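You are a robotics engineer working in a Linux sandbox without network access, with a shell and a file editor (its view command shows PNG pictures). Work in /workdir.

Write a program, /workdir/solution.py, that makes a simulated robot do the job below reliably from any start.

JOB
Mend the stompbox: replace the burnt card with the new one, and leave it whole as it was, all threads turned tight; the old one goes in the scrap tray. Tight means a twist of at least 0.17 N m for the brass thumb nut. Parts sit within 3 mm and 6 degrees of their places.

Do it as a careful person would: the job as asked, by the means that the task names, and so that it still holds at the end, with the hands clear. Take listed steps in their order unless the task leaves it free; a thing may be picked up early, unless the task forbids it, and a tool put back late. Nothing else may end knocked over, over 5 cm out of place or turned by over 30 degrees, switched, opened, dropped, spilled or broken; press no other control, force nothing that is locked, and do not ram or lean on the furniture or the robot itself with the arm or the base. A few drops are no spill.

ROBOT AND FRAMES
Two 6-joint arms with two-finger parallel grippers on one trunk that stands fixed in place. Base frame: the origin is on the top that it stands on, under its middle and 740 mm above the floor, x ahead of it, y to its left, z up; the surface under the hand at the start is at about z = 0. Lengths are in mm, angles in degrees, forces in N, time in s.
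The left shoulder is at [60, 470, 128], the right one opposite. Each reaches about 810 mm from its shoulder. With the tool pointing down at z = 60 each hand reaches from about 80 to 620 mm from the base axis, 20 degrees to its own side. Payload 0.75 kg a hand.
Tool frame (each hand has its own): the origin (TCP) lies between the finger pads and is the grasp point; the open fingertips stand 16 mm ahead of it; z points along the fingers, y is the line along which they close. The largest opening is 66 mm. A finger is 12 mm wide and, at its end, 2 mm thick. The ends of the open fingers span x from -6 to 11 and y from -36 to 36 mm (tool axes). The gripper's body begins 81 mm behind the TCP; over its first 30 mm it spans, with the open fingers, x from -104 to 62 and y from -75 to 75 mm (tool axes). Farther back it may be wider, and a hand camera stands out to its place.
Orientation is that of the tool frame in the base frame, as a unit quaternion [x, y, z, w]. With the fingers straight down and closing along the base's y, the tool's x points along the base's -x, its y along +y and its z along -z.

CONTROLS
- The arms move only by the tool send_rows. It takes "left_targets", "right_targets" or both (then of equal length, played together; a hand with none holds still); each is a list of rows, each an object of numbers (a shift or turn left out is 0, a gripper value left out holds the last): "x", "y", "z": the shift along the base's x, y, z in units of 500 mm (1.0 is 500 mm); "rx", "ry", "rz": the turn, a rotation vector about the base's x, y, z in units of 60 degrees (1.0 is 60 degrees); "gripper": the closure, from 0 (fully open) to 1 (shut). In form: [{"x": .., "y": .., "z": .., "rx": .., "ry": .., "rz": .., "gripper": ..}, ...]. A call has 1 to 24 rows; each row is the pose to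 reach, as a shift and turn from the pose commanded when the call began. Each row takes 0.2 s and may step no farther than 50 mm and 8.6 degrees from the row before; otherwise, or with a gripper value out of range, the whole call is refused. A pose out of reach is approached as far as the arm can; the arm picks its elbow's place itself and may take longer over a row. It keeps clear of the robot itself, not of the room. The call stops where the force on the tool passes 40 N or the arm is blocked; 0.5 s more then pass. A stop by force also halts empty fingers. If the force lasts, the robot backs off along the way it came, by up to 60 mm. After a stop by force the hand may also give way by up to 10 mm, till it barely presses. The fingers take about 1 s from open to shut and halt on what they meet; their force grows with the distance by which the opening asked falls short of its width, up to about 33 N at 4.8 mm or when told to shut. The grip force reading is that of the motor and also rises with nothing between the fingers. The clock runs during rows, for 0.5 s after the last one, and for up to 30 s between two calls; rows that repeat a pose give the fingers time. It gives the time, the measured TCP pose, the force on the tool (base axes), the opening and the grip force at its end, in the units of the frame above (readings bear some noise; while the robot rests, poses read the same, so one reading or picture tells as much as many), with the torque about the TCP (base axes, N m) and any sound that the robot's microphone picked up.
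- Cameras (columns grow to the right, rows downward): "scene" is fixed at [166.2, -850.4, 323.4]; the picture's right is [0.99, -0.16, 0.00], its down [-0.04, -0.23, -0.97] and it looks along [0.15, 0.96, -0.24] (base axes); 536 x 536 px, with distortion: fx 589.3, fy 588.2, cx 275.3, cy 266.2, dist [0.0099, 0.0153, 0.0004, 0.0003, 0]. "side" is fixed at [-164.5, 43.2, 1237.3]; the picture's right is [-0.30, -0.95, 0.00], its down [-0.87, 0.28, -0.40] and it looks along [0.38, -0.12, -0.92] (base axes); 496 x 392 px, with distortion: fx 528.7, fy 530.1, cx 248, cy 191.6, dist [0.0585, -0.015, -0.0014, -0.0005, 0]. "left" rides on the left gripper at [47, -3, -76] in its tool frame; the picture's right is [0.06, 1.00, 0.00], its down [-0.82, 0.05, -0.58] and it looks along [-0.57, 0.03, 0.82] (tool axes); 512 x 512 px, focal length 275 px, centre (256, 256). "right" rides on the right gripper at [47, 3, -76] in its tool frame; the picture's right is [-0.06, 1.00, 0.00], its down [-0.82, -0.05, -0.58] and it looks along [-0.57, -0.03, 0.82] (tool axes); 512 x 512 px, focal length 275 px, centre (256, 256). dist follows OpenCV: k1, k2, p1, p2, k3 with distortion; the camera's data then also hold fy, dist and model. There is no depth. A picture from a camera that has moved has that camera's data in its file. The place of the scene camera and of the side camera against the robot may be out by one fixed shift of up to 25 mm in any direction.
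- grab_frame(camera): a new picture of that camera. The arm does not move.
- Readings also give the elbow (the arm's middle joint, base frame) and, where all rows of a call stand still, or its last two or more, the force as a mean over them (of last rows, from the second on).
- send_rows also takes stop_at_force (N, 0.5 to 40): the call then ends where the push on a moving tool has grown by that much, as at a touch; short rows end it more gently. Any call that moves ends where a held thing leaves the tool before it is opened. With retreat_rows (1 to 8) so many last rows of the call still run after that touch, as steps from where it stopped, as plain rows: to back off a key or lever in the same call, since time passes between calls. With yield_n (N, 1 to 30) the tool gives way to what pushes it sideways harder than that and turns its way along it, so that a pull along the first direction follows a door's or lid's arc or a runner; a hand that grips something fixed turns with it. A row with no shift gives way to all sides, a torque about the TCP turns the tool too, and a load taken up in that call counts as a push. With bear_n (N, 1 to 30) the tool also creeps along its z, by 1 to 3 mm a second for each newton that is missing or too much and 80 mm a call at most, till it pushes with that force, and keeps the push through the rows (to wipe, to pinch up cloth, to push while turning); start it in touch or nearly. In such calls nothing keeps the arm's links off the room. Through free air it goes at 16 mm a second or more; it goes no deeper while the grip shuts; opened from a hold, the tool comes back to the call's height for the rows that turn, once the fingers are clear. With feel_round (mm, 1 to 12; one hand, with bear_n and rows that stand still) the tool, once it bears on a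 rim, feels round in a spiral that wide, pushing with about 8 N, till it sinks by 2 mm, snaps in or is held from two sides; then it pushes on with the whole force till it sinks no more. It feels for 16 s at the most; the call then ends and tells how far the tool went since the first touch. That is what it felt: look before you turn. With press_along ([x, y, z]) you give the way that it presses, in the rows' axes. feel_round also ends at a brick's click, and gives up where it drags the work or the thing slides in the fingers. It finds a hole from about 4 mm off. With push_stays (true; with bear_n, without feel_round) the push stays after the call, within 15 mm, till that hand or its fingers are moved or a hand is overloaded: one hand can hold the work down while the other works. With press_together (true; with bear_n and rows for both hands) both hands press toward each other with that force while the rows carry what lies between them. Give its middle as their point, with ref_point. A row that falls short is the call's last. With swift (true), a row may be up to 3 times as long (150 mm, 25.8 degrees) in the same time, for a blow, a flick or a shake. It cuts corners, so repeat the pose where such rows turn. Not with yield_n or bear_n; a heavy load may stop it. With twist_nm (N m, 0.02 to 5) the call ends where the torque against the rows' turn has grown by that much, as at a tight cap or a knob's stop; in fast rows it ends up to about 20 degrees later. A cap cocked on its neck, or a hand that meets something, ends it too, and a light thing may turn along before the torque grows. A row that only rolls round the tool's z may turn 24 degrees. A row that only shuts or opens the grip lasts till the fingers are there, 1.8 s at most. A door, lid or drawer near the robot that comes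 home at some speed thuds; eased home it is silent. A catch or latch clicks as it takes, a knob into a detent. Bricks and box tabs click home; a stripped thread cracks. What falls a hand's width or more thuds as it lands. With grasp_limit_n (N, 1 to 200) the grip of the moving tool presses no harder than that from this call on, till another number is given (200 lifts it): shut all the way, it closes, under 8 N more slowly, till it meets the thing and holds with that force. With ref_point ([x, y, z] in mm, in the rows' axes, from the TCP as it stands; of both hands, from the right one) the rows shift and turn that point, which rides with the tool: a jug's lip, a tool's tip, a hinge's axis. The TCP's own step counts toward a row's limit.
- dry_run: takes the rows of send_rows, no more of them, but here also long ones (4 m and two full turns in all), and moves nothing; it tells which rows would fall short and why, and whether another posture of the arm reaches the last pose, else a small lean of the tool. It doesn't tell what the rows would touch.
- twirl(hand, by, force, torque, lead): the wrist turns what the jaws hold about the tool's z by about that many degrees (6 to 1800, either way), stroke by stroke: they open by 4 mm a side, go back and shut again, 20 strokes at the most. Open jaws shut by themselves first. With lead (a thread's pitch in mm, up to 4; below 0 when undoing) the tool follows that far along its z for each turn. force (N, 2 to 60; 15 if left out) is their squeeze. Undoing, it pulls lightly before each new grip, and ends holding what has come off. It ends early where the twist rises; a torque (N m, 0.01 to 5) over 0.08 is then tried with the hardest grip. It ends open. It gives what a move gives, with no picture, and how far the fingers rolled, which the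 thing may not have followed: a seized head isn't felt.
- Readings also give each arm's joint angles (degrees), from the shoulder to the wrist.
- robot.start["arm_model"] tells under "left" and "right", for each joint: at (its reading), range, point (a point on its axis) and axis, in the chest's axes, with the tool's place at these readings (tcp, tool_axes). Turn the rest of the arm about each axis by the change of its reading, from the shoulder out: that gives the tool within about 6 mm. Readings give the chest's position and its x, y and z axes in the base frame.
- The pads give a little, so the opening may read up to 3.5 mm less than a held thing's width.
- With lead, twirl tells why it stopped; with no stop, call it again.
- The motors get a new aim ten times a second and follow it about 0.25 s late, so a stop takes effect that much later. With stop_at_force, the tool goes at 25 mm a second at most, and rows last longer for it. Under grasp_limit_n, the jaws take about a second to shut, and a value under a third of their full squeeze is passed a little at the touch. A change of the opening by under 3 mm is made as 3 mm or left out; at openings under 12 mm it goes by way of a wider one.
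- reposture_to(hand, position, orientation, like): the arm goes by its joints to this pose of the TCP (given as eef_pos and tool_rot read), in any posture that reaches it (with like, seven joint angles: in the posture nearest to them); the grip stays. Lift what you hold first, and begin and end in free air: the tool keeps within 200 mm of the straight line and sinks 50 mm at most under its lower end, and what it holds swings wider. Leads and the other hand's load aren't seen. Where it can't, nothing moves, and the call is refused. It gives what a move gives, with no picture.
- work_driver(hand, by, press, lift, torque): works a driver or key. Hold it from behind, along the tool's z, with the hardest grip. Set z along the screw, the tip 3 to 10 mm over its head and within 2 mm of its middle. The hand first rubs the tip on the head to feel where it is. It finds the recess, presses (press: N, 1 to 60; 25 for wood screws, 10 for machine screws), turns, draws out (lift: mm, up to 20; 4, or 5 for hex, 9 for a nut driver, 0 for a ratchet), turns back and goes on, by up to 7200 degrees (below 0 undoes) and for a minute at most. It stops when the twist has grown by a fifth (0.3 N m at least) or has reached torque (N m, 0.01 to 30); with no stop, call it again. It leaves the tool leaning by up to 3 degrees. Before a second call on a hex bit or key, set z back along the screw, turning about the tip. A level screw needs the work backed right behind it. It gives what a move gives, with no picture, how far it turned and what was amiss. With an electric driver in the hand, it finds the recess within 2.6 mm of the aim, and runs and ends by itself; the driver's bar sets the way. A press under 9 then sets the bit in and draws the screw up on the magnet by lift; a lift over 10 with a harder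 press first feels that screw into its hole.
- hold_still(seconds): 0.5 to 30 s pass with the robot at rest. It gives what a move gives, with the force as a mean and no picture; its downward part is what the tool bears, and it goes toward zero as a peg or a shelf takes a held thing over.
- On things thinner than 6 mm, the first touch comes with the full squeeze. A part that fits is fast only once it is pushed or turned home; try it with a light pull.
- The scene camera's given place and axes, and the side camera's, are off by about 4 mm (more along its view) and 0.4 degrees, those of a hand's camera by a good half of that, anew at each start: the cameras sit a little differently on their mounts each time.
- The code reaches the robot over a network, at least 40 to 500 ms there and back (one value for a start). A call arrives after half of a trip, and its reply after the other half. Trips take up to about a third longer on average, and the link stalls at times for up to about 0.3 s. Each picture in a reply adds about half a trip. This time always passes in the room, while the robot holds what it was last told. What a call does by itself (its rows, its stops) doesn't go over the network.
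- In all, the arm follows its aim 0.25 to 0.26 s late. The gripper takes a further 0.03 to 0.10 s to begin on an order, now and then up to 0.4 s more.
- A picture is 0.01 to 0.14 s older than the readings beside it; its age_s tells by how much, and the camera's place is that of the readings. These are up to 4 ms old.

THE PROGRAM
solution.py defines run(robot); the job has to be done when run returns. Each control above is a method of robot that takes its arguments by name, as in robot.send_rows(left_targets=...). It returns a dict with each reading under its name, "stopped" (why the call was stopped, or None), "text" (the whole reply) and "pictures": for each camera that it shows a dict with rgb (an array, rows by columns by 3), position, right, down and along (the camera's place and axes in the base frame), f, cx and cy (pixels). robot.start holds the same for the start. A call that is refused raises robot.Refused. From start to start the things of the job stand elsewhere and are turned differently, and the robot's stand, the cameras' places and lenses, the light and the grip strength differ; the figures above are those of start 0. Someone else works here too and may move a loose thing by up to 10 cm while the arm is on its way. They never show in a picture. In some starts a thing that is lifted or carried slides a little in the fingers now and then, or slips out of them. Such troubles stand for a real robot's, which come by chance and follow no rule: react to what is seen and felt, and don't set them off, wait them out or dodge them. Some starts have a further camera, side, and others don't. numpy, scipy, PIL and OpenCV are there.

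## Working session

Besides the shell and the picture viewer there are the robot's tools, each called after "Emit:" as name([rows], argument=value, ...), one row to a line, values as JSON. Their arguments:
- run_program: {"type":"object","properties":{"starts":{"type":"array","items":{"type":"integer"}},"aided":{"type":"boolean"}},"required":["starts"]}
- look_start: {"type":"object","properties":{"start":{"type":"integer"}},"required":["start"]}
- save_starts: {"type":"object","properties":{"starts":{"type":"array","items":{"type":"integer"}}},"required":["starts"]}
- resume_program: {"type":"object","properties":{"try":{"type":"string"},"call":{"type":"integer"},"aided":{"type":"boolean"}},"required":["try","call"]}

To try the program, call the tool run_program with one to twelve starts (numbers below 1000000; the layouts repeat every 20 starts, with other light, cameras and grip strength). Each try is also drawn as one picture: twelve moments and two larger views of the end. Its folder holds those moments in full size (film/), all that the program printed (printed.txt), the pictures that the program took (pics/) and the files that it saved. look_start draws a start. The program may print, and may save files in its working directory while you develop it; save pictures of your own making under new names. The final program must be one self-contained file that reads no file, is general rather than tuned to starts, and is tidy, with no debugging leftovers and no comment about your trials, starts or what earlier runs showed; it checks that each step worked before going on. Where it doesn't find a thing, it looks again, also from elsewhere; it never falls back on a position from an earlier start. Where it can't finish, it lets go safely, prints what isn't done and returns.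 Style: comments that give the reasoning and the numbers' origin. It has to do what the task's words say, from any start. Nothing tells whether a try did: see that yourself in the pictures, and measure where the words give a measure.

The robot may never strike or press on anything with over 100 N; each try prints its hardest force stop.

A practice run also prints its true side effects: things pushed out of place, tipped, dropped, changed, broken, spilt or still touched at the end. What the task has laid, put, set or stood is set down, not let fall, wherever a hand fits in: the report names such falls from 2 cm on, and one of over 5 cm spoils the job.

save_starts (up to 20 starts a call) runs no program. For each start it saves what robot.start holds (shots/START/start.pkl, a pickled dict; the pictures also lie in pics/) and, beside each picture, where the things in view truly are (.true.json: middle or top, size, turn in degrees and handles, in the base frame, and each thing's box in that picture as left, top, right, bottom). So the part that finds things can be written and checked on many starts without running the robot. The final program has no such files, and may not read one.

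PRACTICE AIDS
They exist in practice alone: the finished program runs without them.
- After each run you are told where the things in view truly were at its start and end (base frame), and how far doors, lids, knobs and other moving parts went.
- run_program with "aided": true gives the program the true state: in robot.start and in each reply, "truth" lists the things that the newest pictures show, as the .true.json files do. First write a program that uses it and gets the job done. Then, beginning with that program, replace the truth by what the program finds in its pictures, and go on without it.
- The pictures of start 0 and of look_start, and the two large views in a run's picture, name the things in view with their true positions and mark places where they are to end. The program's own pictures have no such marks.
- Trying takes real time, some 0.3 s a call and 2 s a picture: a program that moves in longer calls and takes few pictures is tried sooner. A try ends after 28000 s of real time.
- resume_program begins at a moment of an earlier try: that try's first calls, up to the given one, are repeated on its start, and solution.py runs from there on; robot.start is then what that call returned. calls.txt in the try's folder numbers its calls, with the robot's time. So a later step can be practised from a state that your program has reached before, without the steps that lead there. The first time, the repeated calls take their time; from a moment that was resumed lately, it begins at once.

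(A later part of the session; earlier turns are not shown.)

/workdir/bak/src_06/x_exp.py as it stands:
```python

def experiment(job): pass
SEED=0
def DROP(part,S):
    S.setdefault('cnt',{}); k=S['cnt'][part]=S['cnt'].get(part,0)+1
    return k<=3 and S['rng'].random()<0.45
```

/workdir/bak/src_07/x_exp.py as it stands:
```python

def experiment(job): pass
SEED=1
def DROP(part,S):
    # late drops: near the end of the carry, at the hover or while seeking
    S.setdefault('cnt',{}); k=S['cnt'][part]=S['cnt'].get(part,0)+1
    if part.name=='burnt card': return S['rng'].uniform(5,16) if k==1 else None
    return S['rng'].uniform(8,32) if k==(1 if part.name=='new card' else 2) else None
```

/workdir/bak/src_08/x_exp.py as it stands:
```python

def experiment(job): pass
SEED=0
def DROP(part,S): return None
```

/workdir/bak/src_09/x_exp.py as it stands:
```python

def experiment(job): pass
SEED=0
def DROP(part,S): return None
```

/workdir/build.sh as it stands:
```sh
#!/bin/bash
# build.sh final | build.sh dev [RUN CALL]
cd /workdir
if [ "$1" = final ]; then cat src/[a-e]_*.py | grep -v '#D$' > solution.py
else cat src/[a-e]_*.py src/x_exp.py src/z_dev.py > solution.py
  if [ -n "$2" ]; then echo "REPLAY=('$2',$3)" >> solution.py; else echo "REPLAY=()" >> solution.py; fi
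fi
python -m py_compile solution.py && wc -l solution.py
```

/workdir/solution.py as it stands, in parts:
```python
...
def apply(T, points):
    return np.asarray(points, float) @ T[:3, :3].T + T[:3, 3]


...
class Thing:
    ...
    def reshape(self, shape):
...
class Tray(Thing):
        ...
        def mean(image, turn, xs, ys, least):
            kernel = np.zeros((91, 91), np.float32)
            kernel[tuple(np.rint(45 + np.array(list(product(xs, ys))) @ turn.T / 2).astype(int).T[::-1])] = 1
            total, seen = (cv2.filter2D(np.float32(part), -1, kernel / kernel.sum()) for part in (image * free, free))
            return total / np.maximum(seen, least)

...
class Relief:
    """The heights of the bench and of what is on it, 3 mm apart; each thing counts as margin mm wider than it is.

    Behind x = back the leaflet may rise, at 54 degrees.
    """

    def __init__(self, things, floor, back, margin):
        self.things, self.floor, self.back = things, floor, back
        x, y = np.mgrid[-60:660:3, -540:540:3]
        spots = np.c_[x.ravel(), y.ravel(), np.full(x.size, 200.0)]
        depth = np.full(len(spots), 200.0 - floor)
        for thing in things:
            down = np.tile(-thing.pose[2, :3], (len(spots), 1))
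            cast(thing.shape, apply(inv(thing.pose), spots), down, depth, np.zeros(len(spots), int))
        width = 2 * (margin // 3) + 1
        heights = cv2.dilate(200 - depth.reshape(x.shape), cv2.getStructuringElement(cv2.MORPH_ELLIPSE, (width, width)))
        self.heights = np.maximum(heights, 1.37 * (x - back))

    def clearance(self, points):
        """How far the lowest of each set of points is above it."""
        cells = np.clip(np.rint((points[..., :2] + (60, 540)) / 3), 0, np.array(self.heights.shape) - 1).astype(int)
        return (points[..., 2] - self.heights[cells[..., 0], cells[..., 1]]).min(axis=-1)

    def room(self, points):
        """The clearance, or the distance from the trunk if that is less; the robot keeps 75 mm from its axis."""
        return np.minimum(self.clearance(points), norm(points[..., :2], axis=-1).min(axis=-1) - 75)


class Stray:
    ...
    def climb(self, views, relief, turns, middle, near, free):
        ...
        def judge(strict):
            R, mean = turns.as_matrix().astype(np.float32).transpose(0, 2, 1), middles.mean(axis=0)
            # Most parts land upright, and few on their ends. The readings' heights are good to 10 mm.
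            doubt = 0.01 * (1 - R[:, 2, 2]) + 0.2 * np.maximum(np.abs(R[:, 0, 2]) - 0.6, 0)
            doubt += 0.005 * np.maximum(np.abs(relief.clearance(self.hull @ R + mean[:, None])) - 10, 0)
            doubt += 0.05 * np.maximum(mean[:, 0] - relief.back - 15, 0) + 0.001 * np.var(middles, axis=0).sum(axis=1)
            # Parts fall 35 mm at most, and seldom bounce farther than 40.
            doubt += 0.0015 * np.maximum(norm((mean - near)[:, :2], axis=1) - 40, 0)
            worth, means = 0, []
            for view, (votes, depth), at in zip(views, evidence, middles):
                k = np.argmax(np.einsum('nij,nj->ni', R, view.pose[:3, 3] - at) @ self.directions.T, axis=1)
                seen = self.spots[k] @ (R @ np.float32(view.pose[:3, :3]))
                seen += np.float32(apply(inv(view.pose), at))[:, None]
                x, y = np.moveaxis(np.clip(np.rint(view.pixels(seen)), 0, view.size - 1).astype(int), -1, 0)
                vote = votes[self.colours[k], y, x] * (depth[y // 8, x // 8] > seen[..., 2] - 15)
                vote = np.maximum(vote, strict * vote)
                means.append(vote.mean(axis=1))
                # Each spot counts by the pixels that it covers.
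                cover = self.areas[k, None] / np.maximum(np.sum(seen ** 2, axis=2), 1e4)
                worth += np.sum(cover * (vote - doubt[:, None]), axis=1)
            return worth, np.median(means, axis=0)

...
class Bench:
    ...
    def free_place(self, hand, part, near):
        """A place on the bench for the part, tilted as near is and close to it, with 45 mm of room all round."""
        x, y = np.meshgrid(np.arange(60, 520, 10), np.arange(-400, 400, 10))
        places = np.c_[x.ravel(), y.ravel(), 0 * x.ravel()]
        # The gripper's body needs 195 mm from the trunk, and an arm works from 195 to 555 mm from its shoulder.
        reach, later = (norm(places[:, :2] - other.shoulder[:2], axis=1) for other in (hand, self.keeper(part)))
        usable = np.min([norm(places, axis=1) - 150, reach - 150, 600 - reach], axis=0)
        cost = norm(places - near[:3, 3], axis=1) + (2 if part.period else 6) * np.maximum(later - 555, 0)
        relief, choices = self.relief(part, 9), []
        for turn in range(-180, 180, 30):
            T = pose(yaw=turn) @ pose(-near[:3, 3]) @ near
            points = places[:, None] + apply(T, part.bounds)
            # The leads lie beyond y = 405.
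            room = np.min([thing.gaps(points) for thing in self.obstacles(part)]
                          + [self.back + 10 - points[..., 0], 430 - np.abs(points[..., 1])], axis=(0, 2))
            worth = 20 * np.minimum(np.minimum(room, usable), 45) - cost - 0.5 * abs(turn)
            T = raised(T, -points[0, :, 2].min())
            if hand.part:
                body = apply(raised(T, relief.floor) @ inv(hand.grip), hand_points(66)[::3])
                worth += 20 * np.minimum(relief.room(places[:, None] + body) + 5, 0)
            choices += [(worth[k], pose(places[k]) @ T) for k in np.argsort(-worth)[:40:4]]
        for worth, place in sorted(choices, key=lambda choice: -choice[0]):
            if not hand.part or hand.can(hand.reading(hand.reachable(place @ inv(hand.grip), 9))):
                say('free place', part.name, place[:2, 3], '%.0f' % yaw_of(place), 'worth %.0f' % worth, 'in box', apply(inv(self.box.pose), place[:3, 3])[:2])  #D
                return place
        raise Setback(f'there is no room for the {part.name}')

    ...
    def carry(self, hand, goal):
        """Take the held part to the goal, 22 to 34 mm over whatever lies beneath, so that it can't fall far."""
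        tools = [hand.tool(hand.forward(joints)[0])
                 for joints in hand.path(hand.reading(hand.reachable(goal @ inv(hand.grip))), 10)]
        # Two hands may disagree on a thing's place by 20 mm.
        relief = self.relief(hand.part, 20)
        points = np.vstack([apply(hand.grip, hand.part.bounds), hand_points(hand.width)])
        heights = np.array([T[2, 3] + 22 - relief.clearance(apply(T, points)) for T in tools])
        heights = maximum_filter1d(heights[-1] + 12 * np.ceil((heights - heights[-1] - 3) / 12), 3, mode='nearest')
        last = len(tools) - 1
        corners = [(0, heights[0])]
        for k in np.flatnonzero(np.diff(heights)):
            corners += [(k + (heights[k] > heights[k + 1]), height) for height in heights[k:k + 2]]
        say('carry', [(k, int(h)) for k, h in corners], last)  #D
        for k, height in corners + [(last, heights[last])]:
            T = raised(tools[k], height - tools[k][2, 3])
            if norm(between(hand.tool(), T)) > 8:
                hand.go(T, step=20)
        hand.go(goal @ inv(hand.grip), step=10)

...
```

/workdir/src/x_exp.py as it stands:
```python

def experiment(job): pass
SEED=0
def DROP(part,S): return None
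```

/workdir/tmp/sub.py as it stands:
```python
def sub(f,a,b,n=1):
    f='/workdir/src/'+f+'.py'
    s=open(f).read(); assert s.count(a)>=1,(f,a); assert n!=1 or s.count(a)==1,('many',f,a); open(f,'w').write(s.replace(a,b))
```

View /workdir/tmp/v.png

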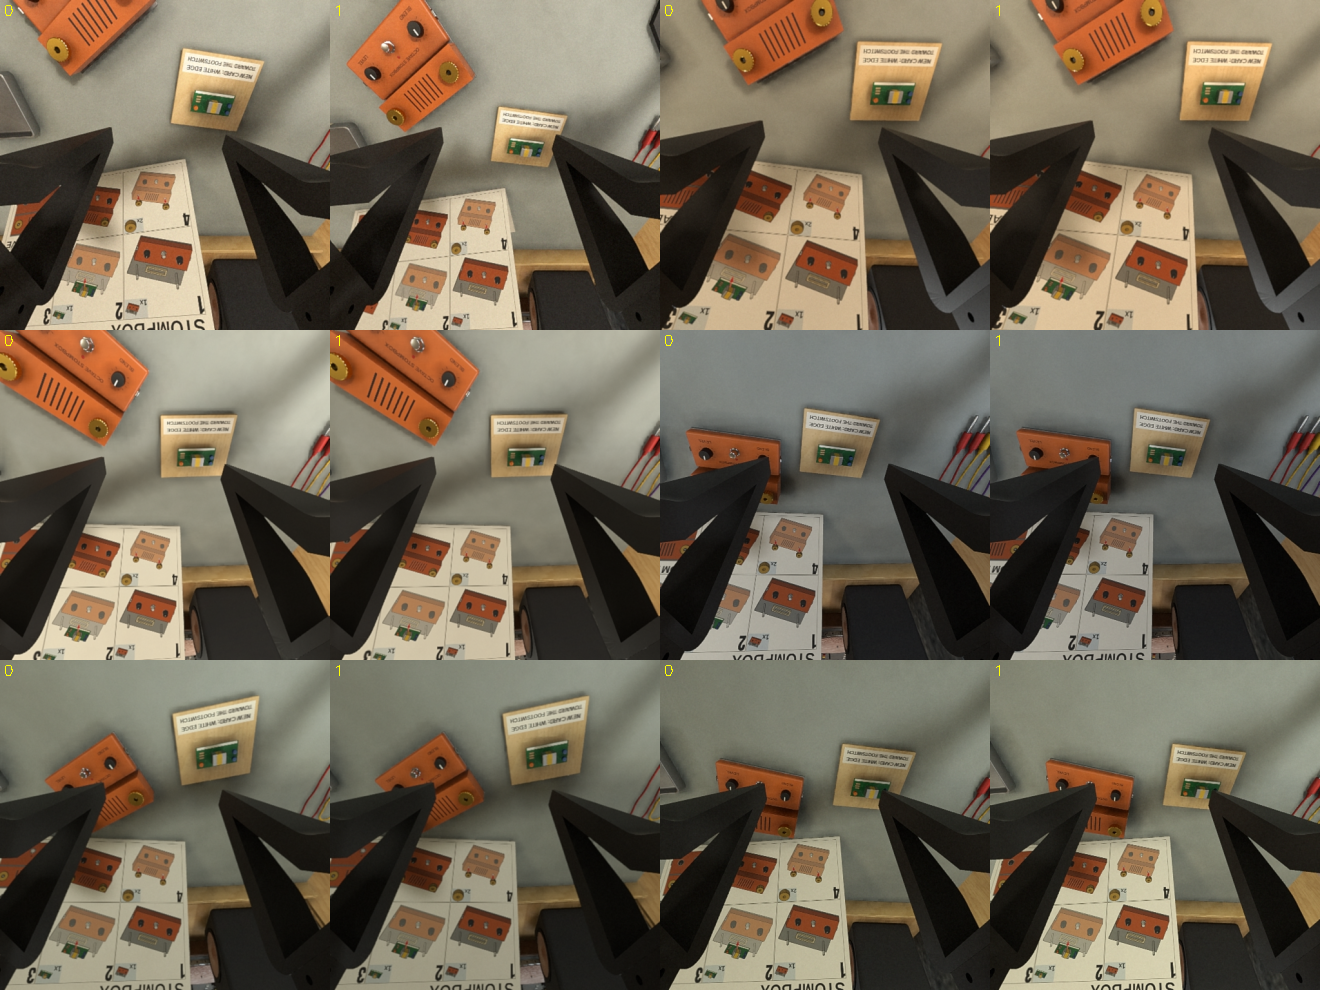

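```bash
cd /workdir && PYTHONPATH=tmp python - <<'E'
from sub import sub
sub('b_stray','''    """The heights of the bench and of what is on it, 3 mm apart; each thing counts as margin mm wider than it is.

    Behind x = back the leaflet may rise, at 54 degrees.
    """
''','''    """The heights of the bench and of what is on it, 3 mm apart; each thing counts as margin mm wider than it is."""
''')
sub('b_stray','''        heights = cv2.dilate(200 - depth.reshape(x.shape), cv2.getStructuringElement(cv2.MORPH_ELLIPSE, (width, width)))
        self.heights = np.maximum(heights, 1.37 * (x - back))
''','''        disc = cv2.getStructuringElement(cv2.MORPH_ELLIPSE, (width, width))
        self.heights = cv2.dilate(200 - depth.reshape(x.shape), disc)
''')
sub('b_stray','''    def room(self, points):
        """The clearance, or the distance from the trunk if that is less; the robot keeps 75 mm from its axis."""
        return np.minimum(self.clearance(points), norm(points[..., :2], axis=-1).min(axis=-1) - 75)
''','''    def headroom(self, points):
        """The clearance, also from the leaflet, which may rise at 54 degrees behind x = back."""
        return np.minimum(self.clearance(points), (points[..., 2] - 1.37 * (points[..., 0] - self.back)).min(axis=-1))

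    def room(self, points):
        """The headroom, or the distance from the trunk if that is less; the robot keeps 75 mm from its axis."""
        return np.minimum(self.headroom(points), norm(points[..., :2], axis=-1).min(axis=-1) - 75)
''')
sub('b_stray','''            doubt += 0.05 * np.maximum(mean[:, 0] - relief.back - 15, 0) + 0.001 * np.var(middles, axis=0).sum(axis=1)
''','''            # The leaflet's drawings look like the parts themselves.
            doubt += 0.05 * np.maximum(mean[:, 0] - relief.back - 15, 0) + 0.001 * np.var(middles, axis=0).sum(axis=1)
''')
sub('e_job','relief.clearance(apply(T, points)) for T in tools])','relief.headroom(apply(T, points)) for T in tools])')
sub('e_job','''        relief, choices = self.relief(part, 9), []
''','''        # Close to the leaflet a part is hard to tell from its drawings, should it have to be searched for.
        cost += 1.5 * np.maximum(places[:, 0] - self.back + 85, 0)
        relief, choices = self.relief(part, 9), []
''')
E
grep -n "clearance\|\.heights" src/*.py | cut -c1-150; sed -n '/^def DROP/,$p' src/x_exp.py; grep -h -A8 "^def DROP" runs/040_start21/solution.py runs/039_start21/solution.py | head -30
```

```text
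src/b_stray.py:24:        self.heights = cv2.dilate(200 - depth.reshape(x.shape), disc)
src/b_stray.py:26:    def clearance(self, points):
src/b_stray.py:28:        cells = np.clip(np.rint((points[..., :2] + (60, 540)) / 3), 0, np.array(self.heights.shape) - 1).astype(int)
src/b_stray.py:29:        return (points[..., 2] - self.heights[cells[..., 0], cells[..., 1]]).min(axis=-1)
src/b_stray.py:32:        """The clearance, also from the leaflet, which may rise at 54 degrees behind x = back."""
src/b_stray.py:33:        return np.minimum(self.clearance(points), (points[..., 2] - 1.37 * (points[..., 0] - self.back)).min(axis=-1))
src/b_stray.py:94:            doubt += 0.005 * np.maximum(np.abs(relief.clearance(self.hull @ R + mean[:, None])) - 10, 0)
src/b_stray.py:135:        middle[:, 2] -= relief.clearance(self.hull @ turns.as_matrix().transpose(0, 2, 1) + middle[:, None])
def DROP(part,S): return None
def DROP(part,S):
    # late drops: near the end of the carry, at the hover or while seeking
    S.setdefault('cnt',{}); k=S['cnt'][part]=S['cnt'].get(part,0)+1
    if part.name=='burnt card': return S['rng'].uniform(5,16) if k==1 else None
    return S['rng'].uniform(8,32) if k==(1 if part.name=='new card' else 2) else None


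import pickle, os, time, traceback
np.set_printoptions(suppress=True,linewidth=220,precision=2)
--
def DROP(part,S):
    # early drops: the first hold of each part, within the first seconds of the lift
    S.setdefault('cnt',{}); k=S['cnt'][part]=S['cnt'].get(part,0)+1
    return S['rng'].uniform(0,2.5) if k==1 and S['rng'].random()<0.8 else None


import pickle, os, time, traceback
np.set_printoptions(suppress=True,linewidth=220,precision=2)
LOG=[]; JL=[]; OUT=open('log.txt','w'); ROBOT=[None]
```

```bash
cd /workdir && ./build.sh dev
```

```text
1910 solution.py
```

Emit:
run_program(starts=[96,97,98,99,100,101,102,103,112,113,121,133], aided=true)

```text
start 96: the program ran to its end; ended at 962 s after 552 calls; force stops 0; side effects: none; picture: runs/045_start96/film.png
truly, at the start (base frame, mm): stompbox middle [186.0, 14.0, 29.0], turned -52.0 degrees; stompbox cover middle [211.0, 35.0, 28.0], turned -52.0 degrees; new card middle [294.0, 211.0, 22.0], turned -88.0 degrees; brass thumb nut middle [177.0, 79.0, 55.0], turned -52.0 degrees; brass thumb nut middle [246.0, -9.0, 55.0], turned -52.0 degrees; scrap tray top [307.0, -187.0, 4.0], turned -70.0 degrees; scrap tray middle [307.0, -187.0, 13.0], turned -70.0 degrees; spares board middle [282.0, 210.0, 8.0], turned -88.0 degrees; stompbox leaflet middle [573.0, 18.0, 133.0], turned -78.0 degrees; red synth plug middle [270.0, 456.0, 7.0], turned -90.0 degrees; red synth lead middle [386.0, 468.0, 2.0]; red synth plug middle [270.0, 480.0, 7.0], turned -90.0 degrees; yellow synth plug middle [270.0, 502.0, 7.0], turned -90.0 degrees; yellow synth lead middle [386.0, 515.0, 2.0]; yellow synth plug middle [270.0, 527.0, 7.0], turned -90.0 degrees; purple synth plug middle [270.0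, 548.0, 7.0], turned -90.0 degrees
truly, at the end (base frame, mm): stompbox middle [187.0, 16.0, 29.0], turned -49.0 degrees; stompbox cover middle [212.0, 37.0, 28.0], turned -50.0 degrees; new card middle [212.0, 38.0, 22.0], turned -49.0 degrees; brass thumb nut middle [175.0, 80.0, 55.0], turned 165.0 degrees; brass thumb nut middle [249.0, -4.0, 55.0], turned 154.0 degrees; burnt card middle [309.0, -186.0, 17.0], turned -72.0 degrees; scrap tray top [307.0, -187.0, 4.0], turned -70.0 degrees; red synth plug middle [270.0, 456.0, 7.0], turned -90.0 degrees; spares board middle [282.0, 210.0, 8.0], turned -88.0 degrees; blue synth plug middle [270.0, -455.0, 7.0], turned -90.0 degrees; red synth plug middle [270.0, 480.0, 7.0], turned -90.0 degrees; blue synth plug middle [270.0, -481.0, 7.0], turned -90.0 degrees; yellow synth plug middle [270.0, 502.0, 7.0], turned -90.0 degrees; scrap tray middle [307.0, -187.0, 13.0], turned -70.0 degrees; green synth plug middle [270.0, -501.0, 7.0], turned -90.0 degrees; yellow synth plug middle [270.0, 527.0, 7.0], turned -90.0 degrees
The stompbox is mended.

start 97: the program ran to its end; ended at 1227 s after 705 calls; force stops 0; side effects: none; picture: runs/045_start97/film.png
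truly, at the start (base frame, mm): stompbox middle [184.0, 3.0, 29.0], turned -38.0 degrees; stompbox cover middle [204.0, 29.0, 28.0], turned -38.0 degrees; new card middle [297.0, 223.0, 22.0], turned -97.0 degrees; brass thumb nut middle [160.0, 64.0, 55.0], turned -38.0 degrees; brass thumb nut middle [248.0, -6.0, 55.0], turned -38.0 degrees; scrap tray top [294.0, -209.0, 4.0], turned -93.0 degrees; scrap tray middle [294.0, -209.0, 13.0], turned -93.0 degrees; spares board middle [286.0, 224.0, 8.0], turned -97.0 degrees; stompbox leaflet middle [561.0, -31.0, 133.0], turned -105.0 degrees; red synth plug middle [270.0, 455.0, 7.0], turned -90.0 degrees; red synth lead middle [386.0, 468.0, 2.0]; red synth plug middle [270.0, 480.0, 7.0], turned -90.0 degrees; yellow synth plug middle [270.0, 502.0, 7.0], turned -90.0 degrees; yellow synth lead middle [386.0, 514.0, 2.0]; yellow synth plug middle [270.0, 526.0, 7.0], turned -90.0 degrees; blue synth plug middle [270.0, -456.0, 7.0], turned -90.0 degrees
truly, at the end (base frame, mm): stompbox middle [180.0, -8.0, 29.0], turned -40.0 degrees; stompbox cover middle [201.0, 17.0, 28.0], turned -41.0 degrees; new card middle [201.0, 17.0, 22.0], turned -40.0 degrees; brass thumb nut middle [158.0, 53.0, 55.0], turned 164.0 degrees; brass thumb nut middle [244.0, -19.0, 55.0], turned 178.0 degrees; burnt card middle [293.0, -206.0, 17.0], turned -94.0 degrees; scrap tray top [294.0, -209.0, 4.0], turned -93.0 degrees; spares board middle [285.0, 224.0, 8.0], turned -97.0 degrees; red synth plug middle [270.0, 455.0, 7.0], turned -90.0 degrees; scrap tray middle [294.0, -209.0, 13.0], turned -93.0 degrees; blue synth plug middle [270.0, -456.0, 7.0], turned -90.0 degrees; red synth plug middle [270.0, 480.0, 7.0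], turned -90.0 degrees; blue synth plug middle [270.0, -481.0, 7.0], turned -90.0 degrees; yellow synth plug middle [270.0, 502.0, 7.0], turned -90.0 degrees; green synth plug middle [270.0, -502.0, 7.0], turned -90.0 degrees; yellow synth plug middle [270.0, 526.0, 7.0], turned -90.0 degrees
Setback: the cover slipped out of the fingers.
The stompbox is mended.

start 98: the program ran to its end; ended at 1186 s after 560 calls; force stops 0; side effects: none; picture: runs/045_start98/film.png
truly, at the start (base frame, mm): stompbox middle [223.0, -3.0, 29.0], turned -142.0 degrees; stompbox cover middle [243.0, -29.0, 28.0], turned -142.0 degrees; new card middle [306.0, 227.0, 22.0], turned -80.0 degrees; brass thumb nut middle [287.0, 5.0, 55.0], turned -142.0 degrees; brass thumb nut middle [199.0, -63.0, 55.0], turned -142.0 degrees; scrap tray top [313.0, -223.0, 4.0], turned -66.0 degrees; scrap tray middle [313.0, -223.0, 13.0], turned -66.0 degrees; spares board middle [294.0, 225.0, 8.0], turned -80.0 degrees; stompbox leaflet middle [566.0, 28.0, 133.0], turned -89.0 degrees; blue synth plug middle [270.0, -456.0, 7.0], turned -90.0 degrees; blue synth lead middle [386.0, -468.0, 2.0]; blue synth plug middle [270.0, -481.0, 7.0], turned -90.0 degrees; red synth plug middle [270.0, 455.0, 7.0], turned -90.0 degrees; red synth lead middle [386.0, 468.0, 2.0]; green synth plug middle [270.0, -502.0, 7.0], turned -90.0 degrees
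truly, at the end (base frame, mm): stompbox middle [224.0, 3.0, 29.0], turned -142.0 degrees; stompbox cover middle [244.0, -23.0, 28.0], turned -142.0 degrees; new card middle [244.0, -23.0, 22.0], turned -142.0 degrees; brass thumb nut middle [288.0, 12.0, 55.0], turned 66.0 degrees; brass thumb nut middle [200.0, -57.0, 55.0], turned 62.0 degrees; burnt card middle [314.0, -222.0, 17.0], turned -67.0 degrees; scrap tray top [313.0, -223.0, 4.0], turned -66.0 degrees; spares board middle [294.0, 225.0, 8.0], turned -80.0 degrees; red synth plug middle [270.0, 455.0, 7.0], turned -90.0 degrees; blue synth plug middle [270.0, -456.0, 7.0], turned -90.0 degrees; scrap tray middle [313.0, -223.0, 13.0], turned -66.0 degrees; blue synth plug middle [270.0, -481.0, 7.0], turned -90.0 degrees; green synth plug middle [270.0, -502.0, 7.0], turned -90.0 degrees; green synth plug middle [270.0, -527.0, 7.0], turned -90.0 degrees; red synth lead middle [386.0, 468.0, 2.0]; white synth plug middle [270.0, -548.0, 7.0], turned -90.0 degrees
Setback: the cover was lost from sight.
The stompbox is mended.

start 99: the program ran to its end; ended at 1230 s after 648 calls; force stops 0; side effects: none; picture: runs/045_start99/film.png
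truly, at the start (base frame, mm): stompbox middle [270.0, -26.0, 29.0], turned -105.0 degrees; stompbox cover middle [302.0, -35.0, 28.0], turned -105.0 degrees; new card middle [312.0, 208.0, 22.0], turned -118.0 degrees; brass thumb nut middle [316.0, 19.0, 55.0], turned -105.0 degrees; brass thumb nut middle [287.0, -89.0, 55.0], turned -105.0 degrees; scrap tray top [285.0, -206.0, 4.0], turned -92.0 degrees; scrap tray middle [285.0, -206.0, 13.0], turned -92.0 degrees; spares board middle [302.0, 214.0, 8.0], turned -118.0 degrees; stompbox leaflet middle [565.0, -8.0, 133.0], turned -89.0 degrees; red synth plug middle [270.0, 455.0, 7.0], turned -90.0 degrees; red synth lead middle [386.0, 468.0, 2.0]; red synth plug middle [270.0, 480.0, 7.0], turned -90.0 degrees; blue synth lead middle [386.0, -468.0, 2.0]; yellow synth plug middle [270.0, 502.0, 7.0], turned -90.0 degrees
truly, at the end (base frame, mm): stompbox middle [272.0, -32.0, 29.0], turned -101.0 degrees; stompbox cover middle [306.0, -38.0, 28.0], turned -100.0 degrees; new card middle [305.0, -39.0, 22.0], turned -101.0 degrees; brass thumb nut middle [315.0, 17.0, 55.0], turned 108.0 degrees; brass thumb nut middle [294.0, -94.0, 55.0], turned 16.0 degrees; burnt card middle [287.0, -202.0, 17.0], turned -92.0 degrees; scrap tray top [285.0, -206.0, 4.0], turned -92.0 degrees; blue synth plug middle [270.0, -456.0, 7.0], turned -90.0 degrees; red synth plug middle [270.0, 455.0, 7.0], turned -90.0 degrees; scrap tray middle [285.0, -206.0, 13.0], turned -92.0 degrees; spares board middle [302.0, 214.0, 8.0], turned -118.0 degrees; blue synth plug middle [270.0, -481.0, 7.0], turned -90.0 degrees; red synth plug middle [270.0, 480.0, 7.0], turned -90.0 degrees; green synth plug middle [270.0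, -502.0, 7.0], turned -90.0 degrees; yellow synth plug middle [270.0, 502.0, 7.0], turned -90.0 degrees; green synth plug middle [270.0, -527.0, 7.0], turned -90.0 degrees
Setback: the thumb nut slipped out of the fingers.
The stompbox is mended.

start 100: the program ran to its end; ended at 921 s after 547 calls; force stops 0; side effects: none; picture: runs/045_start100/film.png
truly, at the start (base frame, mm): stompbox middle [238.0, -70.0, 29.0], turned -42.0 degrees; stompbox cover middle [260.0, -45.0, 28.0], turned -42.0 degrees; new card middle [344.0, 157.0, 22.0], turned -94.0 degrees; brass thumb nut middle [219.0, -8.0, 55.0], turned -42.0 degrees; brass thumb nut middle [302.0, -83.0, 55.0], turned -42.0 degrees; scrap tray top [361.0, -273.0, 4.0], turned -73.0 degrees; spares board middle [332.0, 158.0, 8.0], turned -94.0 degrees; scrap tray middle [361.0, -273.0, 13.0], turned -73.0 degrees; stompbox leaflet middle [633.0, -27.0, 133.0], turned -85.0 degrees; blue synth plug middle [320.0, -506.0, 7.0], turned -90.0 degrees; red synth plug middle [320.0, 405.0, 7.0], turned -90.0 degrees; blue synth plug middle [320.0, -531.0, 7.0], turned -90.0 degrees; red synth plug middle [320.0, 430.0, 7.0], turned -90.0 degrees; blue synth lead middle [436.0, -518.0, 2.0]; red synth lead middle [436.0, 418.0, 2.0]; green synth plug middle [320.0, -552.0, 7.0], turned -90.0 degrees
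truly, at the end (base frame, mm): stompbox middle [236.0, -69.0, 29.0], turned -41.0 degrees; stompbox cover middle [258.0, -44.0, 28.0], turned -41.0 degrees; new card middle [258.0, -44.0, 22.0], turned -41.0 degrees; brass thumb nut middle [216.0, -8.0, 55.0], turned 169.0 degrees; brass thumb nut middle [300.0, -81.0, 55.0], turned 168.0 degrees; burnt card middle [362.0, -276.0, 17.0], turned -73.0 degrees; scrap tray top [361.0, -273.0, 4.0], turned -73.0 degrees; red synth plug middle [320.0, 405.0, 7.0], turned -90.0 degrees; red synth plug middle [320.0, 430.0, 7.0], turned -90.0 degrees; scrap tray middle [361.0, -273.0, 13.0], turned -73.0 degrees; yellow synth plug middle [320.0, 452.0, 7.0], turned -90.0 degrees; yellow synth plug middle [320.0, 476.0, 7.0], turned -90.0 degrees; blue synth plug middle [320.0, -506.0, 7.0], turned -90.0 degrees; spares board middle [332.0, 158.0, 8.0], turned -94.0 degrees; blue synth plug middle [320.0, -531.0, 7.0], turned -90.0 degrees; green synth plug middle [320.0, -552.0, 7.0], turned -90.0 degrees
The stompbox is mended.

start 101: the program ran to its end; ended at 1008 s after 571 calls; force stops 0; side effects: none; picture: runs/045_start101/film.png
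truly, at the start (base frame, mm): stompbox middle [396.0, 21.0, 29.0], turned -98.0 degrees; stompbox cover middle [428.0, 16.0, 28.0], turned -98.0 degrees; new card middle [353.0, 229.0, 22.0], turned -91.0 degrees; brass thumb nut middle [436.0, 72.0, 55.0], turned -98.0 degrees; brass thumb nut middle [421.0, -39.0, 55.0], turned -98.0 degrees; scrap tray top [348.0, -203.0, 4.0], turned -80.0 degrees; spares board middle [341.0, 229.0, 8.0], turned -91.0 degrees; scrap tray middle [348.0, -203.0, 13.0], turned -80.0 degrees; stompbox leaflet middle [616.0, 0.0, 133.0], turned -80.0 degrees; red synth plug middle [320.0, 455.0, 7.0], turned -90.0 degrees; red synth plug middle [320.0, 480.0, 7.0], turned -90.0 degrees; blue synth plug middle [320.0, -456.0, 7.0], turned -90.0 degrees; red synth lead middle [436.0, 468.0, 2.0]
truly, at the end (base frame, mm): stompbox middle [401.0, 20.0, 29.0], turned -99.0 degrees; stompbox cover middle [434.0, 14.0, 28.0], turned -99.0 degrees; new card middle [434.0, 15.0, 22.0], turned -99.0 degrees; brass thumb nut middle [442.0, 70.0, 55.0], turned 108.0 degrees; brass thumb nut middle [426.0, -41.0, 55.0], turned 102.0 degrees; burnt card middle [351.0, -204.0, 17.0], turned -79.0 degrees; scrap tray top [348.0, -203.0, 4.0], turned -80.0 degrees; spares board middle [341.0, 229.0, 8.0], turned -91.0 degrees; blue synth plug middle [320.0, -456.0, 7.0], turned -90.0 degrees; blue synth plug middle [320.0, -481.0, 7.0], turned -90.0 degrees; scrap tray middle [348.0, -203.0, 13.0], turned -80.0 degrees; green synth plug middle [320.0, -502.0, 7.0], turned -90.0 degrees; white synth plug middle [320.0, -573.0, 7.0], turned -90.0 degrees; blue synth lead middle [436.0, -468.0, 2.0]; yellow synth lead middle [436.0, 514.0,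 2.0]; green synth lead middle [436.0, -514.0, 2.0]
The stompbox is mended.

start 102: the program ran to its end; ended at 1274 s after 685 calls; force stops 0; side effects: none; picture: runs/045_start102/film.png
truly, at the start (base frame, mm): stompbox middle [190.0, -7.0, 29.0], turned -94.0 degrees; stompbox cover middle [223.0, -9.0, 28.0], turned -94.0 degrees; new card middle [308.0, 237.0, 22.0], turned -54.0 degrees; brass thumb nut middle [227.0, 47.0, 55.0], turned -94.0 degrees; brass thumb nut middle [219.0, -65.0, 55.0], turned -94.0 degrees; scrap tray top [313.0, -199.0, 4.0], turned -74.0 degrees; spares board middle [298.0, 230.0, 8.0], turned -54.0 degrees; scrap tray middle [313.0, -199.0, 13.0], turned -74.0 degrees; stompbox leaflet middle [591.0, -22.0, 133.0], turned -87.0 degrees; blue synth plug middle [270.0, -456.0, 7.0], turned -90.0 degrees; red synth plug middle [270.0, 455.0, 7.0], turned -90.0 degrees; blue synth lead middle [386.0, -468.0, 2.0]; red synth lead middle [386.0, 468.0, 2.0]; blue synth plug middle [270.0, -481.0, 7.0], turned -90.0 degrees; red synth plug middle [270.0, 480.0, 7.0], turned -90.0 degrees; green synth plug middle [270.0, -502.0, 7.0], turned -90.0 degrees
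truly, at the end (base frame, mm): stompbox middle [188.0, -6.0, 29.0], turned -95.0 degrees; stompbox cover middle [221.0, -9.0, 28.0], turned -95.0 degrees; new card middle [221.0, -9.0, 22.0], turned -94.0 degrees; brass thumb nut middle [226.0, 47.0, 55.0], turned 168.0 degrees; brass thumb nut middle [217.0, -64.0, 55.0], turned 113.0 degrees; burnt card middle [314.0, -199.0, 17.0], turned -72.0 degrees; scrap tray top [313.0, -198.0, 4.0], turned -74.0 degrees; spares board middle [298.0, 230.0, 8.0], turned -54.0 degrees; blue synth plug middle [270.0, -456.0, 7.0], turned -90.0 degrees; red synth plug middle [270.0, 455.0, 7.0], turned -90.0 degrees; blue synth plug middle [270.0, -481.0, 7.0], turned -90.0 degrees; red synth plug middle [270.0, 480.0, 7.0], turned -90.0 degrees; scrap tray middle [313.0, -198.0, 13.0], turned -74.0 degrees; green synth plug middle [270.0, -502.0, 7.0], turned -90.0 degrees; yellow synth plug middle [270.0, 502.0, 7.0], turned -90.0 degrees; green synth plug middle [270.0, -527.0, 7.0], turned -90.0 degrees
Setback: the thumb nut slipped out of the fingers.
Setback: the thumb nut can't be made out where it was.
Setback: the left hand met something on its way.
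The stompbox is mended.

start 103: the program ran to its end; ended at 972 s after 585 calls; force stops 0; side effects: none; picture: runs/045_start103/film.png
truly, at the start (base frame, mm): stompbox middle [282.0, 59.0, 29.0], turned -70.0 degrees; stompbox cover middle [313.0, 71.0, 28.0], turned -70.0 degrees; new card middle [246.0, 276.0, 22.0], turned -76.0 degrees; brass thumb nut middle [294.0, 123.0, 55.0], turned -70.0 degrees; brass thumb nut middle [332.0, 18.0, 55.0], turned -70.0 degrees; scrap tray top [261.0, -188.0, 4.0], turned -68.0 degrees; spares board middle [235.0, 273.0, 8.0], turned -76.0 degrees; scrap tray middle [261.0, -188.0, 13.0], turned -68.0 degrees; stompbox leaflet middle [533.0, 42.0, 133.0], turned -93.0 degrees; red synth plug middle [220.0, 506.0, 7.0], turned -90.0 degrees; red synth lead middle [336.0, 518.0, 2.0]; red synth plug middle [220.0, 530.0, 7.0], turned -90.0 degrees; blue synth plug middle [220.0, -406.0, 7.0], turned -90.0 degrees; yellow synth plug middle [220.0, 552.0, 7.0], turned -90.0 degrees; blue synth lead middle [336.0, -418.0, 2.0]; yellow synth lead middle [336.0, 564.0, 2.0]
truly, at the end (base frame, mm): stompbox middle [277.0, 55.0, 29.0], turned -73.0 degrees; stompbox cover middle [309.0, 64.0, 28.0], turned -73.0 degrees; new card middle [309.0, 64.0, 22.0], turned -73.0 degrees; brass thumb nut middle [293.0, 118.0, 55.0], turned 176.0 degrees; brass thumb nut middle [325.0, 10.0, 55.0], turned 135.0 degrees; burnt card middle [252.0, -189.0, 17.0], turned -65.0 degrees; scrap tray top [261.0, -188.0, 4.0], turned -68.0 degrees; spares board middle [234.0, 273.0, 8.0], turned -77.0 degrees; blue synth plug middle [220.0, -406.0, 7.0], turned -90.0 degrees; blue synth plug middle [220.0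, -431.0, 7.0], turned -90.0 degrees; green synth plug middle [220.0, -452.0, 7.0], turned -90.0 degrees; green synth plug middle [220.0, -477.0, 7.0], turned -90.0 degrees; scrap tray middle [261.0, -188.0, 13.0], turned -68.0 degrees; blue synth lead middle [336.0, -418.0, 2.0]; white synth plug middle [220.0, -498.0, 7.0], turned -90.0 degrees; red synth plug middle [220.0, 506.0, 7.0], turned -90.0 degrees
The stompbox is mended.

start 112: the program ran to its end; ended at 1216 s after 572 calls; force stops 0; side effects: none; picture: runs/045_start112/film.png
truly, at the start (base frame, mm): stompbox middle [391.0, -18.0, 29.0], turned -97.0 degrees; stompbox cover middle [423.0, -22.0, 28.0], turned -97.0 degrees; new card middle [362.0, 165.0, 22.0], turned -96.0 degrees; brass thumb nut middle [430.0, 34.0, 55.0], turned -97.0 degrees; brass thumb nut middle [417.0, -77.0, 55.0], turned -97.0 degrees; scrap tray top [361.0, -231.0, 4.0], turned -107.0 degrees; spares board middle [350.0, 166.0, 8.0], turned -96.0 degrees; scrap tray middle [361.0, -231.0, 13.0], turned -107.0 degrees; stompbox leaflet middle [614.0, -67.0, 133.0], turned -93.0 degrees; red synth lead middle [436.0, 418.0, 2.0]; yellow synth lead middle [436.0, 464.0, 2.0]; blue synth plug middle [320.0, -506.0, 7.0], turned -90.0 degrees
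truly, at the end (base frame, mm): stompbox middle [386.0, -16.0, 29.0], turned -98.0 degrees; stompbox cover middle [419.0, -20.0, 28.0], turned -98.0 degrees; new card middle [419.0, -21.0, 22.0], turned -99.0 degrees; brass thumb nut middle [426.0, 35.0, 55.0], turned 123.0 degrees; brass thumb nut middle [411.0, -76.0, 55.0], turned 104.0 degrees; burnt card middle [360.0, -225.0, 17.0], turned -106.0 degrees; scrap tray top [362.0, -231.0, 4.0], turned -107.0 degrees; red synth plug middle [320.0, 405.0, 7.0], turned -90.0 degrees; red synth plug middle [320.0, 430.0, 7.0], turned -90.0 degrees; yellow synth plug middle [320.0, 452.0, 7.0], turned -90.0 degrees; yellow synth plug middle [320.0, 476.0, 7.0], turned -90.0 degrees; scrap tray middle [362.0, -231.0, 13.0], turned -107.0 degrees; purple synth plug middle [320.0, 498.0, 7.0], turned -90.0 degrees; blue synth plug middle [320.0, -506.0, 7.0], turned -90.0 degrees; purple synth plug middle [320.0, 522.0, 7.0], turned -90.0 degrees; spares board middle [350.0, 166.0, 8.0], turned -96.0 degrees
The stompbox is mended.

start 113: the program ran to its end; ended at 1038 s after 565 calls; force stops 0; side effects: none; picture: runs/045_start113/film.png
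truly, at the start (base frame, mm): stompbox middle [359.0, 25.0, 29.0], turned -61.0 degrees; stompbox cover middle [388.0, 41.0, 28.0], turned -61.0 degrees; new card middle [306.0, 229.0, 22.0], turned -81.0 degrees; brass thumb nut middle [361.0, 90.0, 55.0], turned -61.0 degrees; brass thumb nut middle [415.0, -9.0, 55.0], turned -61.0 degrees; scrap tray top [313.0, -226.0, 4.0], turned -81.0 degrees; spares board middle [294.0, 227.0, 8.0], turned -81.0 degrees; scrap tray middle [313.0, -226.0, 13.0], turned -81.0 degrees; stompbox leaflet middle [590.0, -29.0, 133.0], turned -96.0 degrees; red synth lead middle [386.0, 468.0, 2.0]; red synth plug middle [270.0, 455.0, 7.0], turned -90.0 degrees; red synth plug middle [270.0, 480.0, 7.0], turned -90.0 degrees; yellow synth plug middle [270.0, 502.0, 7.0], turned -90.0 degrees; yellow synth lead middle [386.0, 514.0, 2.0]; yellow synth plug middle [270.0, 526.0, 7.0], turned -90.0 degrees; blue synth plug middle [270.0, -456.0, 7.0], turned -90.0 degrees
truly, at the end (base frame, mm): stompbox middle [353.0, 18.0, 29.0], turned -63.0 degrees; stompbox cover middle [382.0, 32.0, 28.0], turned -64.0 degrees; new card middle [383.0, 33.0, 22.0], turned -64.0 degrees; brass thumb nut middle [357.0, 83.0, 55.0], turned 129.0 degrees; brass thumb nut middle [408.0, -17.0, 55.0], turned 154.0 degrees; burnt card middle [308.0, -232.0, 17.0], turned -81.0 degrees; scrap tray top [313.0, -226.0, 4.0], turned -81.0 degrees; red synth plug middle [270.0, 455.0, 7.0], turned -90.0 degrees; spares board middle [294.0, 227.0, 8.0], turned -81.0 degrees; blue synth plug middle [270.0, -456.0, 7.0], turned -90.0 degrees; scrap tray middle [313.0, -226.0, 13.0], turned -81.0 degrees; red synth plug middle [270.0, 480.0, 7.0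], turned -90.0 degrees; blue synth plug middle [270.0, -481.0, 7.0], turned -90.0 degrees; yellow synth plug middle [270.0, 502.0, 7.0], turned -90.0 degrees; green synth plug middle [270.0, -502.0, 7.0], turned -90.0 degrees; yellow synth plug middle [270.0, 526.0, 7.0], turned -90.0 degrees
The stompbox is mended.

start 121: the program ran to its end; ended at 1121 s after 632 calls; force stops 0; side effects: none; picture: runs/045_start121/film.png
truly, at the start (base frame, mm): stompbox middle [396.0, 21.0, 29.0], turned -98.0 degrees; stompbox cover middle [428.0, 16.0, 28.0], turned -98.0 degrees; new card middle [353.0, 229.0, 22.0], turned -91.0 degrees; brass thumb nut middle [436.0, 72.0, 55.0], turned -98.0 degrees; brass thumb nut middle [421.0, -39.0, 55.0], turned -98.0 degrees; scrap tray top [348.0, -203.0, 4.0], turned -80.0 degrees; scrap tray middle [348.0, -203.0, 13.0], turned -80.0 degrees; spares board middle [341.0, 229.0, 8.0], turned -91.0 degrees; stompbox leaflet middle [616.0, 0.0, 133.0], turned -80.0 degrees; red synth plug middle [320.0, 455.0, 7.0], turned -90.0 degrees; red synth plug middle [320.0, 480.0, 7.0], turned -90.0 degrees; blue synth plug middle [320.0, -456.0, 7.0], turned -90.0 degrees; red synth lead middle [436.0, 468.0, 2.0]; yellow synth plug middle [320.0, 502.0, 7.0], turned -90.0 degrees; blue synth plug middle [320.0, -481.0, 7.0], turned -90.0 degrees; blue synth lead middle [436.0, -468.0, 2.0]
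truly, at the end (base frame, mm): stompbox middle [400.0, 21.0, 29.0], turned -98.0 degrees; stompbox cover middle [432.0, 16.0, 28.0], turned -99.0 degrees; new card middle [432.0, 17.0, 22.0], turned -99.0 degrees; brass thumb nut middle [440.0, 72.0, 55.0], turned 99.0 degrees; brass thumb nut middle [425.0, -39.0, 55.0], turned 28.0 degrees; burnt card middle [351.0, -202.0, 17.0], turned -79.0 degrees; scrap tray top [348.0, -203.0, 4.0], turned -80.0 degrees; spares board middle [341.0, 229.0, 8.0], turned -91.0 degrees; red synth plug middle [320.0, 455.0, 7.0], turned -90.0 degrees; blue synth plug middle [320.0, -456.0, 7.0], turned -90.0 degrees; red synth plug middle [320.0, 480.0, 7.0], turned -90.0 degrees; blue synth plug middle [320.0, -481.0, 7.0], turned -90.0 degrees; scrap tray middle [348.0, -203.0, 13.0], turned -80.0 degrees; yellow synth plug middle [320.0, 502.0, 7.0], turned -90.0 degrees; green synth plug middle [320.0, -502.0, 7.0], turned -90.0 degrees; yellow synth plug middle [320.0, 526.0, 7.0], turned -90.0 degrees
Setback: the thumb nut slipped out of the fingers.
The stompbox is mended.

start 133: the program ran to its end; ended at 1272 s after 675 calls; force stops 0; side effects: none; picture: runs/045_start133/film.png
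truly, at the start (base frame, mm): stompbox middle [359.0, 25.0, 29.0], turned -61.0 degrees; stompbox cover middle [388.0, 41.0, 28.0], turned -61.0 degrees; new card middle [306.0, 229.0, 22.0], turned -81.0 degrees; brass thumb nut middle [361.0, 90.0, 55.0], turned -61.0 degrees; brass thumb nut middle [415.0, -9.0, 55.0], turned -61.0 degrees; scrap tray top [313.0, -226.0, 4.0], turned -81.0 degrees; scrap tray middle [313.0, -226.0, 13.0], turned -81.0 degrees; spares board middle [294.0, 227.0, 8.0], turned -81.0 degrees; stompbox leaflet middle [590.0, -29.0, 133.0], turned -96.0 degrees; red synth plug middle [270.0, 455.0, 7.0], turned -90.0 degrees; blue synth plug middle [270.0, -456.0, 7.0], turned -90.0 degrees; red synth lead middle [386.0, 468.0, 2.0]; red synth plug middle [270.0, 480.0, 7.0], turned -90.0 degrees; blue synth lead middle [386.0, -468.0, 2.0]; blue synth plug middle [270.0, -481.0, 7.0], turned -90.0 degrees; yellow synth plug middle [270.0, 502.0, 7.0], turned -90.0 degrees
truly, at the end (base frame, mm): stompbox middle [352.0, 22.0, 29.0], turned -62.0 degrees; stompbox cover middle [381.0, 38.0, 28.0], turned -63.0 degrees; new card middle [381.0, 38.0, 22.0], turned -63.0 degrees; brass thumb nut middle [356.0, 87.0, 55.0], turned 134.0 degrees; brass thumb nut middle [407.0, -12.0, 55.0], turned 154.0 degrees; burnt card middle [310.0, -232.0, 17.0], turned -81.0 degrees; scrap tray top [313.0, -226.0, 4.0], turned -81.0 degrees; red synth plug middle [270.0, 455.0, 7.0], turned -90.0 degrees; spares board middle [294.0, 227.0, 8.0], turned -81.0 degrees; blue synth plug middle [270.0, -456.0, 7.0], turned -90.0 degrees; scrap tray middle [313.0, -226.0, 13.0], turned -81.0 degrees; red synth plug middle [270.0, 480.0, 7.0],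 turned -90.0 degrees; blue synth plug middle [270.0, -481.0, 7.0], turned -90.0 degrees; yellow synth plug middle [270.0, 502.0, 7.0], turned -90.0 degrees; green synth plug middle [270.0, -502.0, 7.0], turned -90.0 degrees; yellow synth plug middle [270.0, 526.0, 7.0], turned -90.0 degrees
The stompbox is mended.
```

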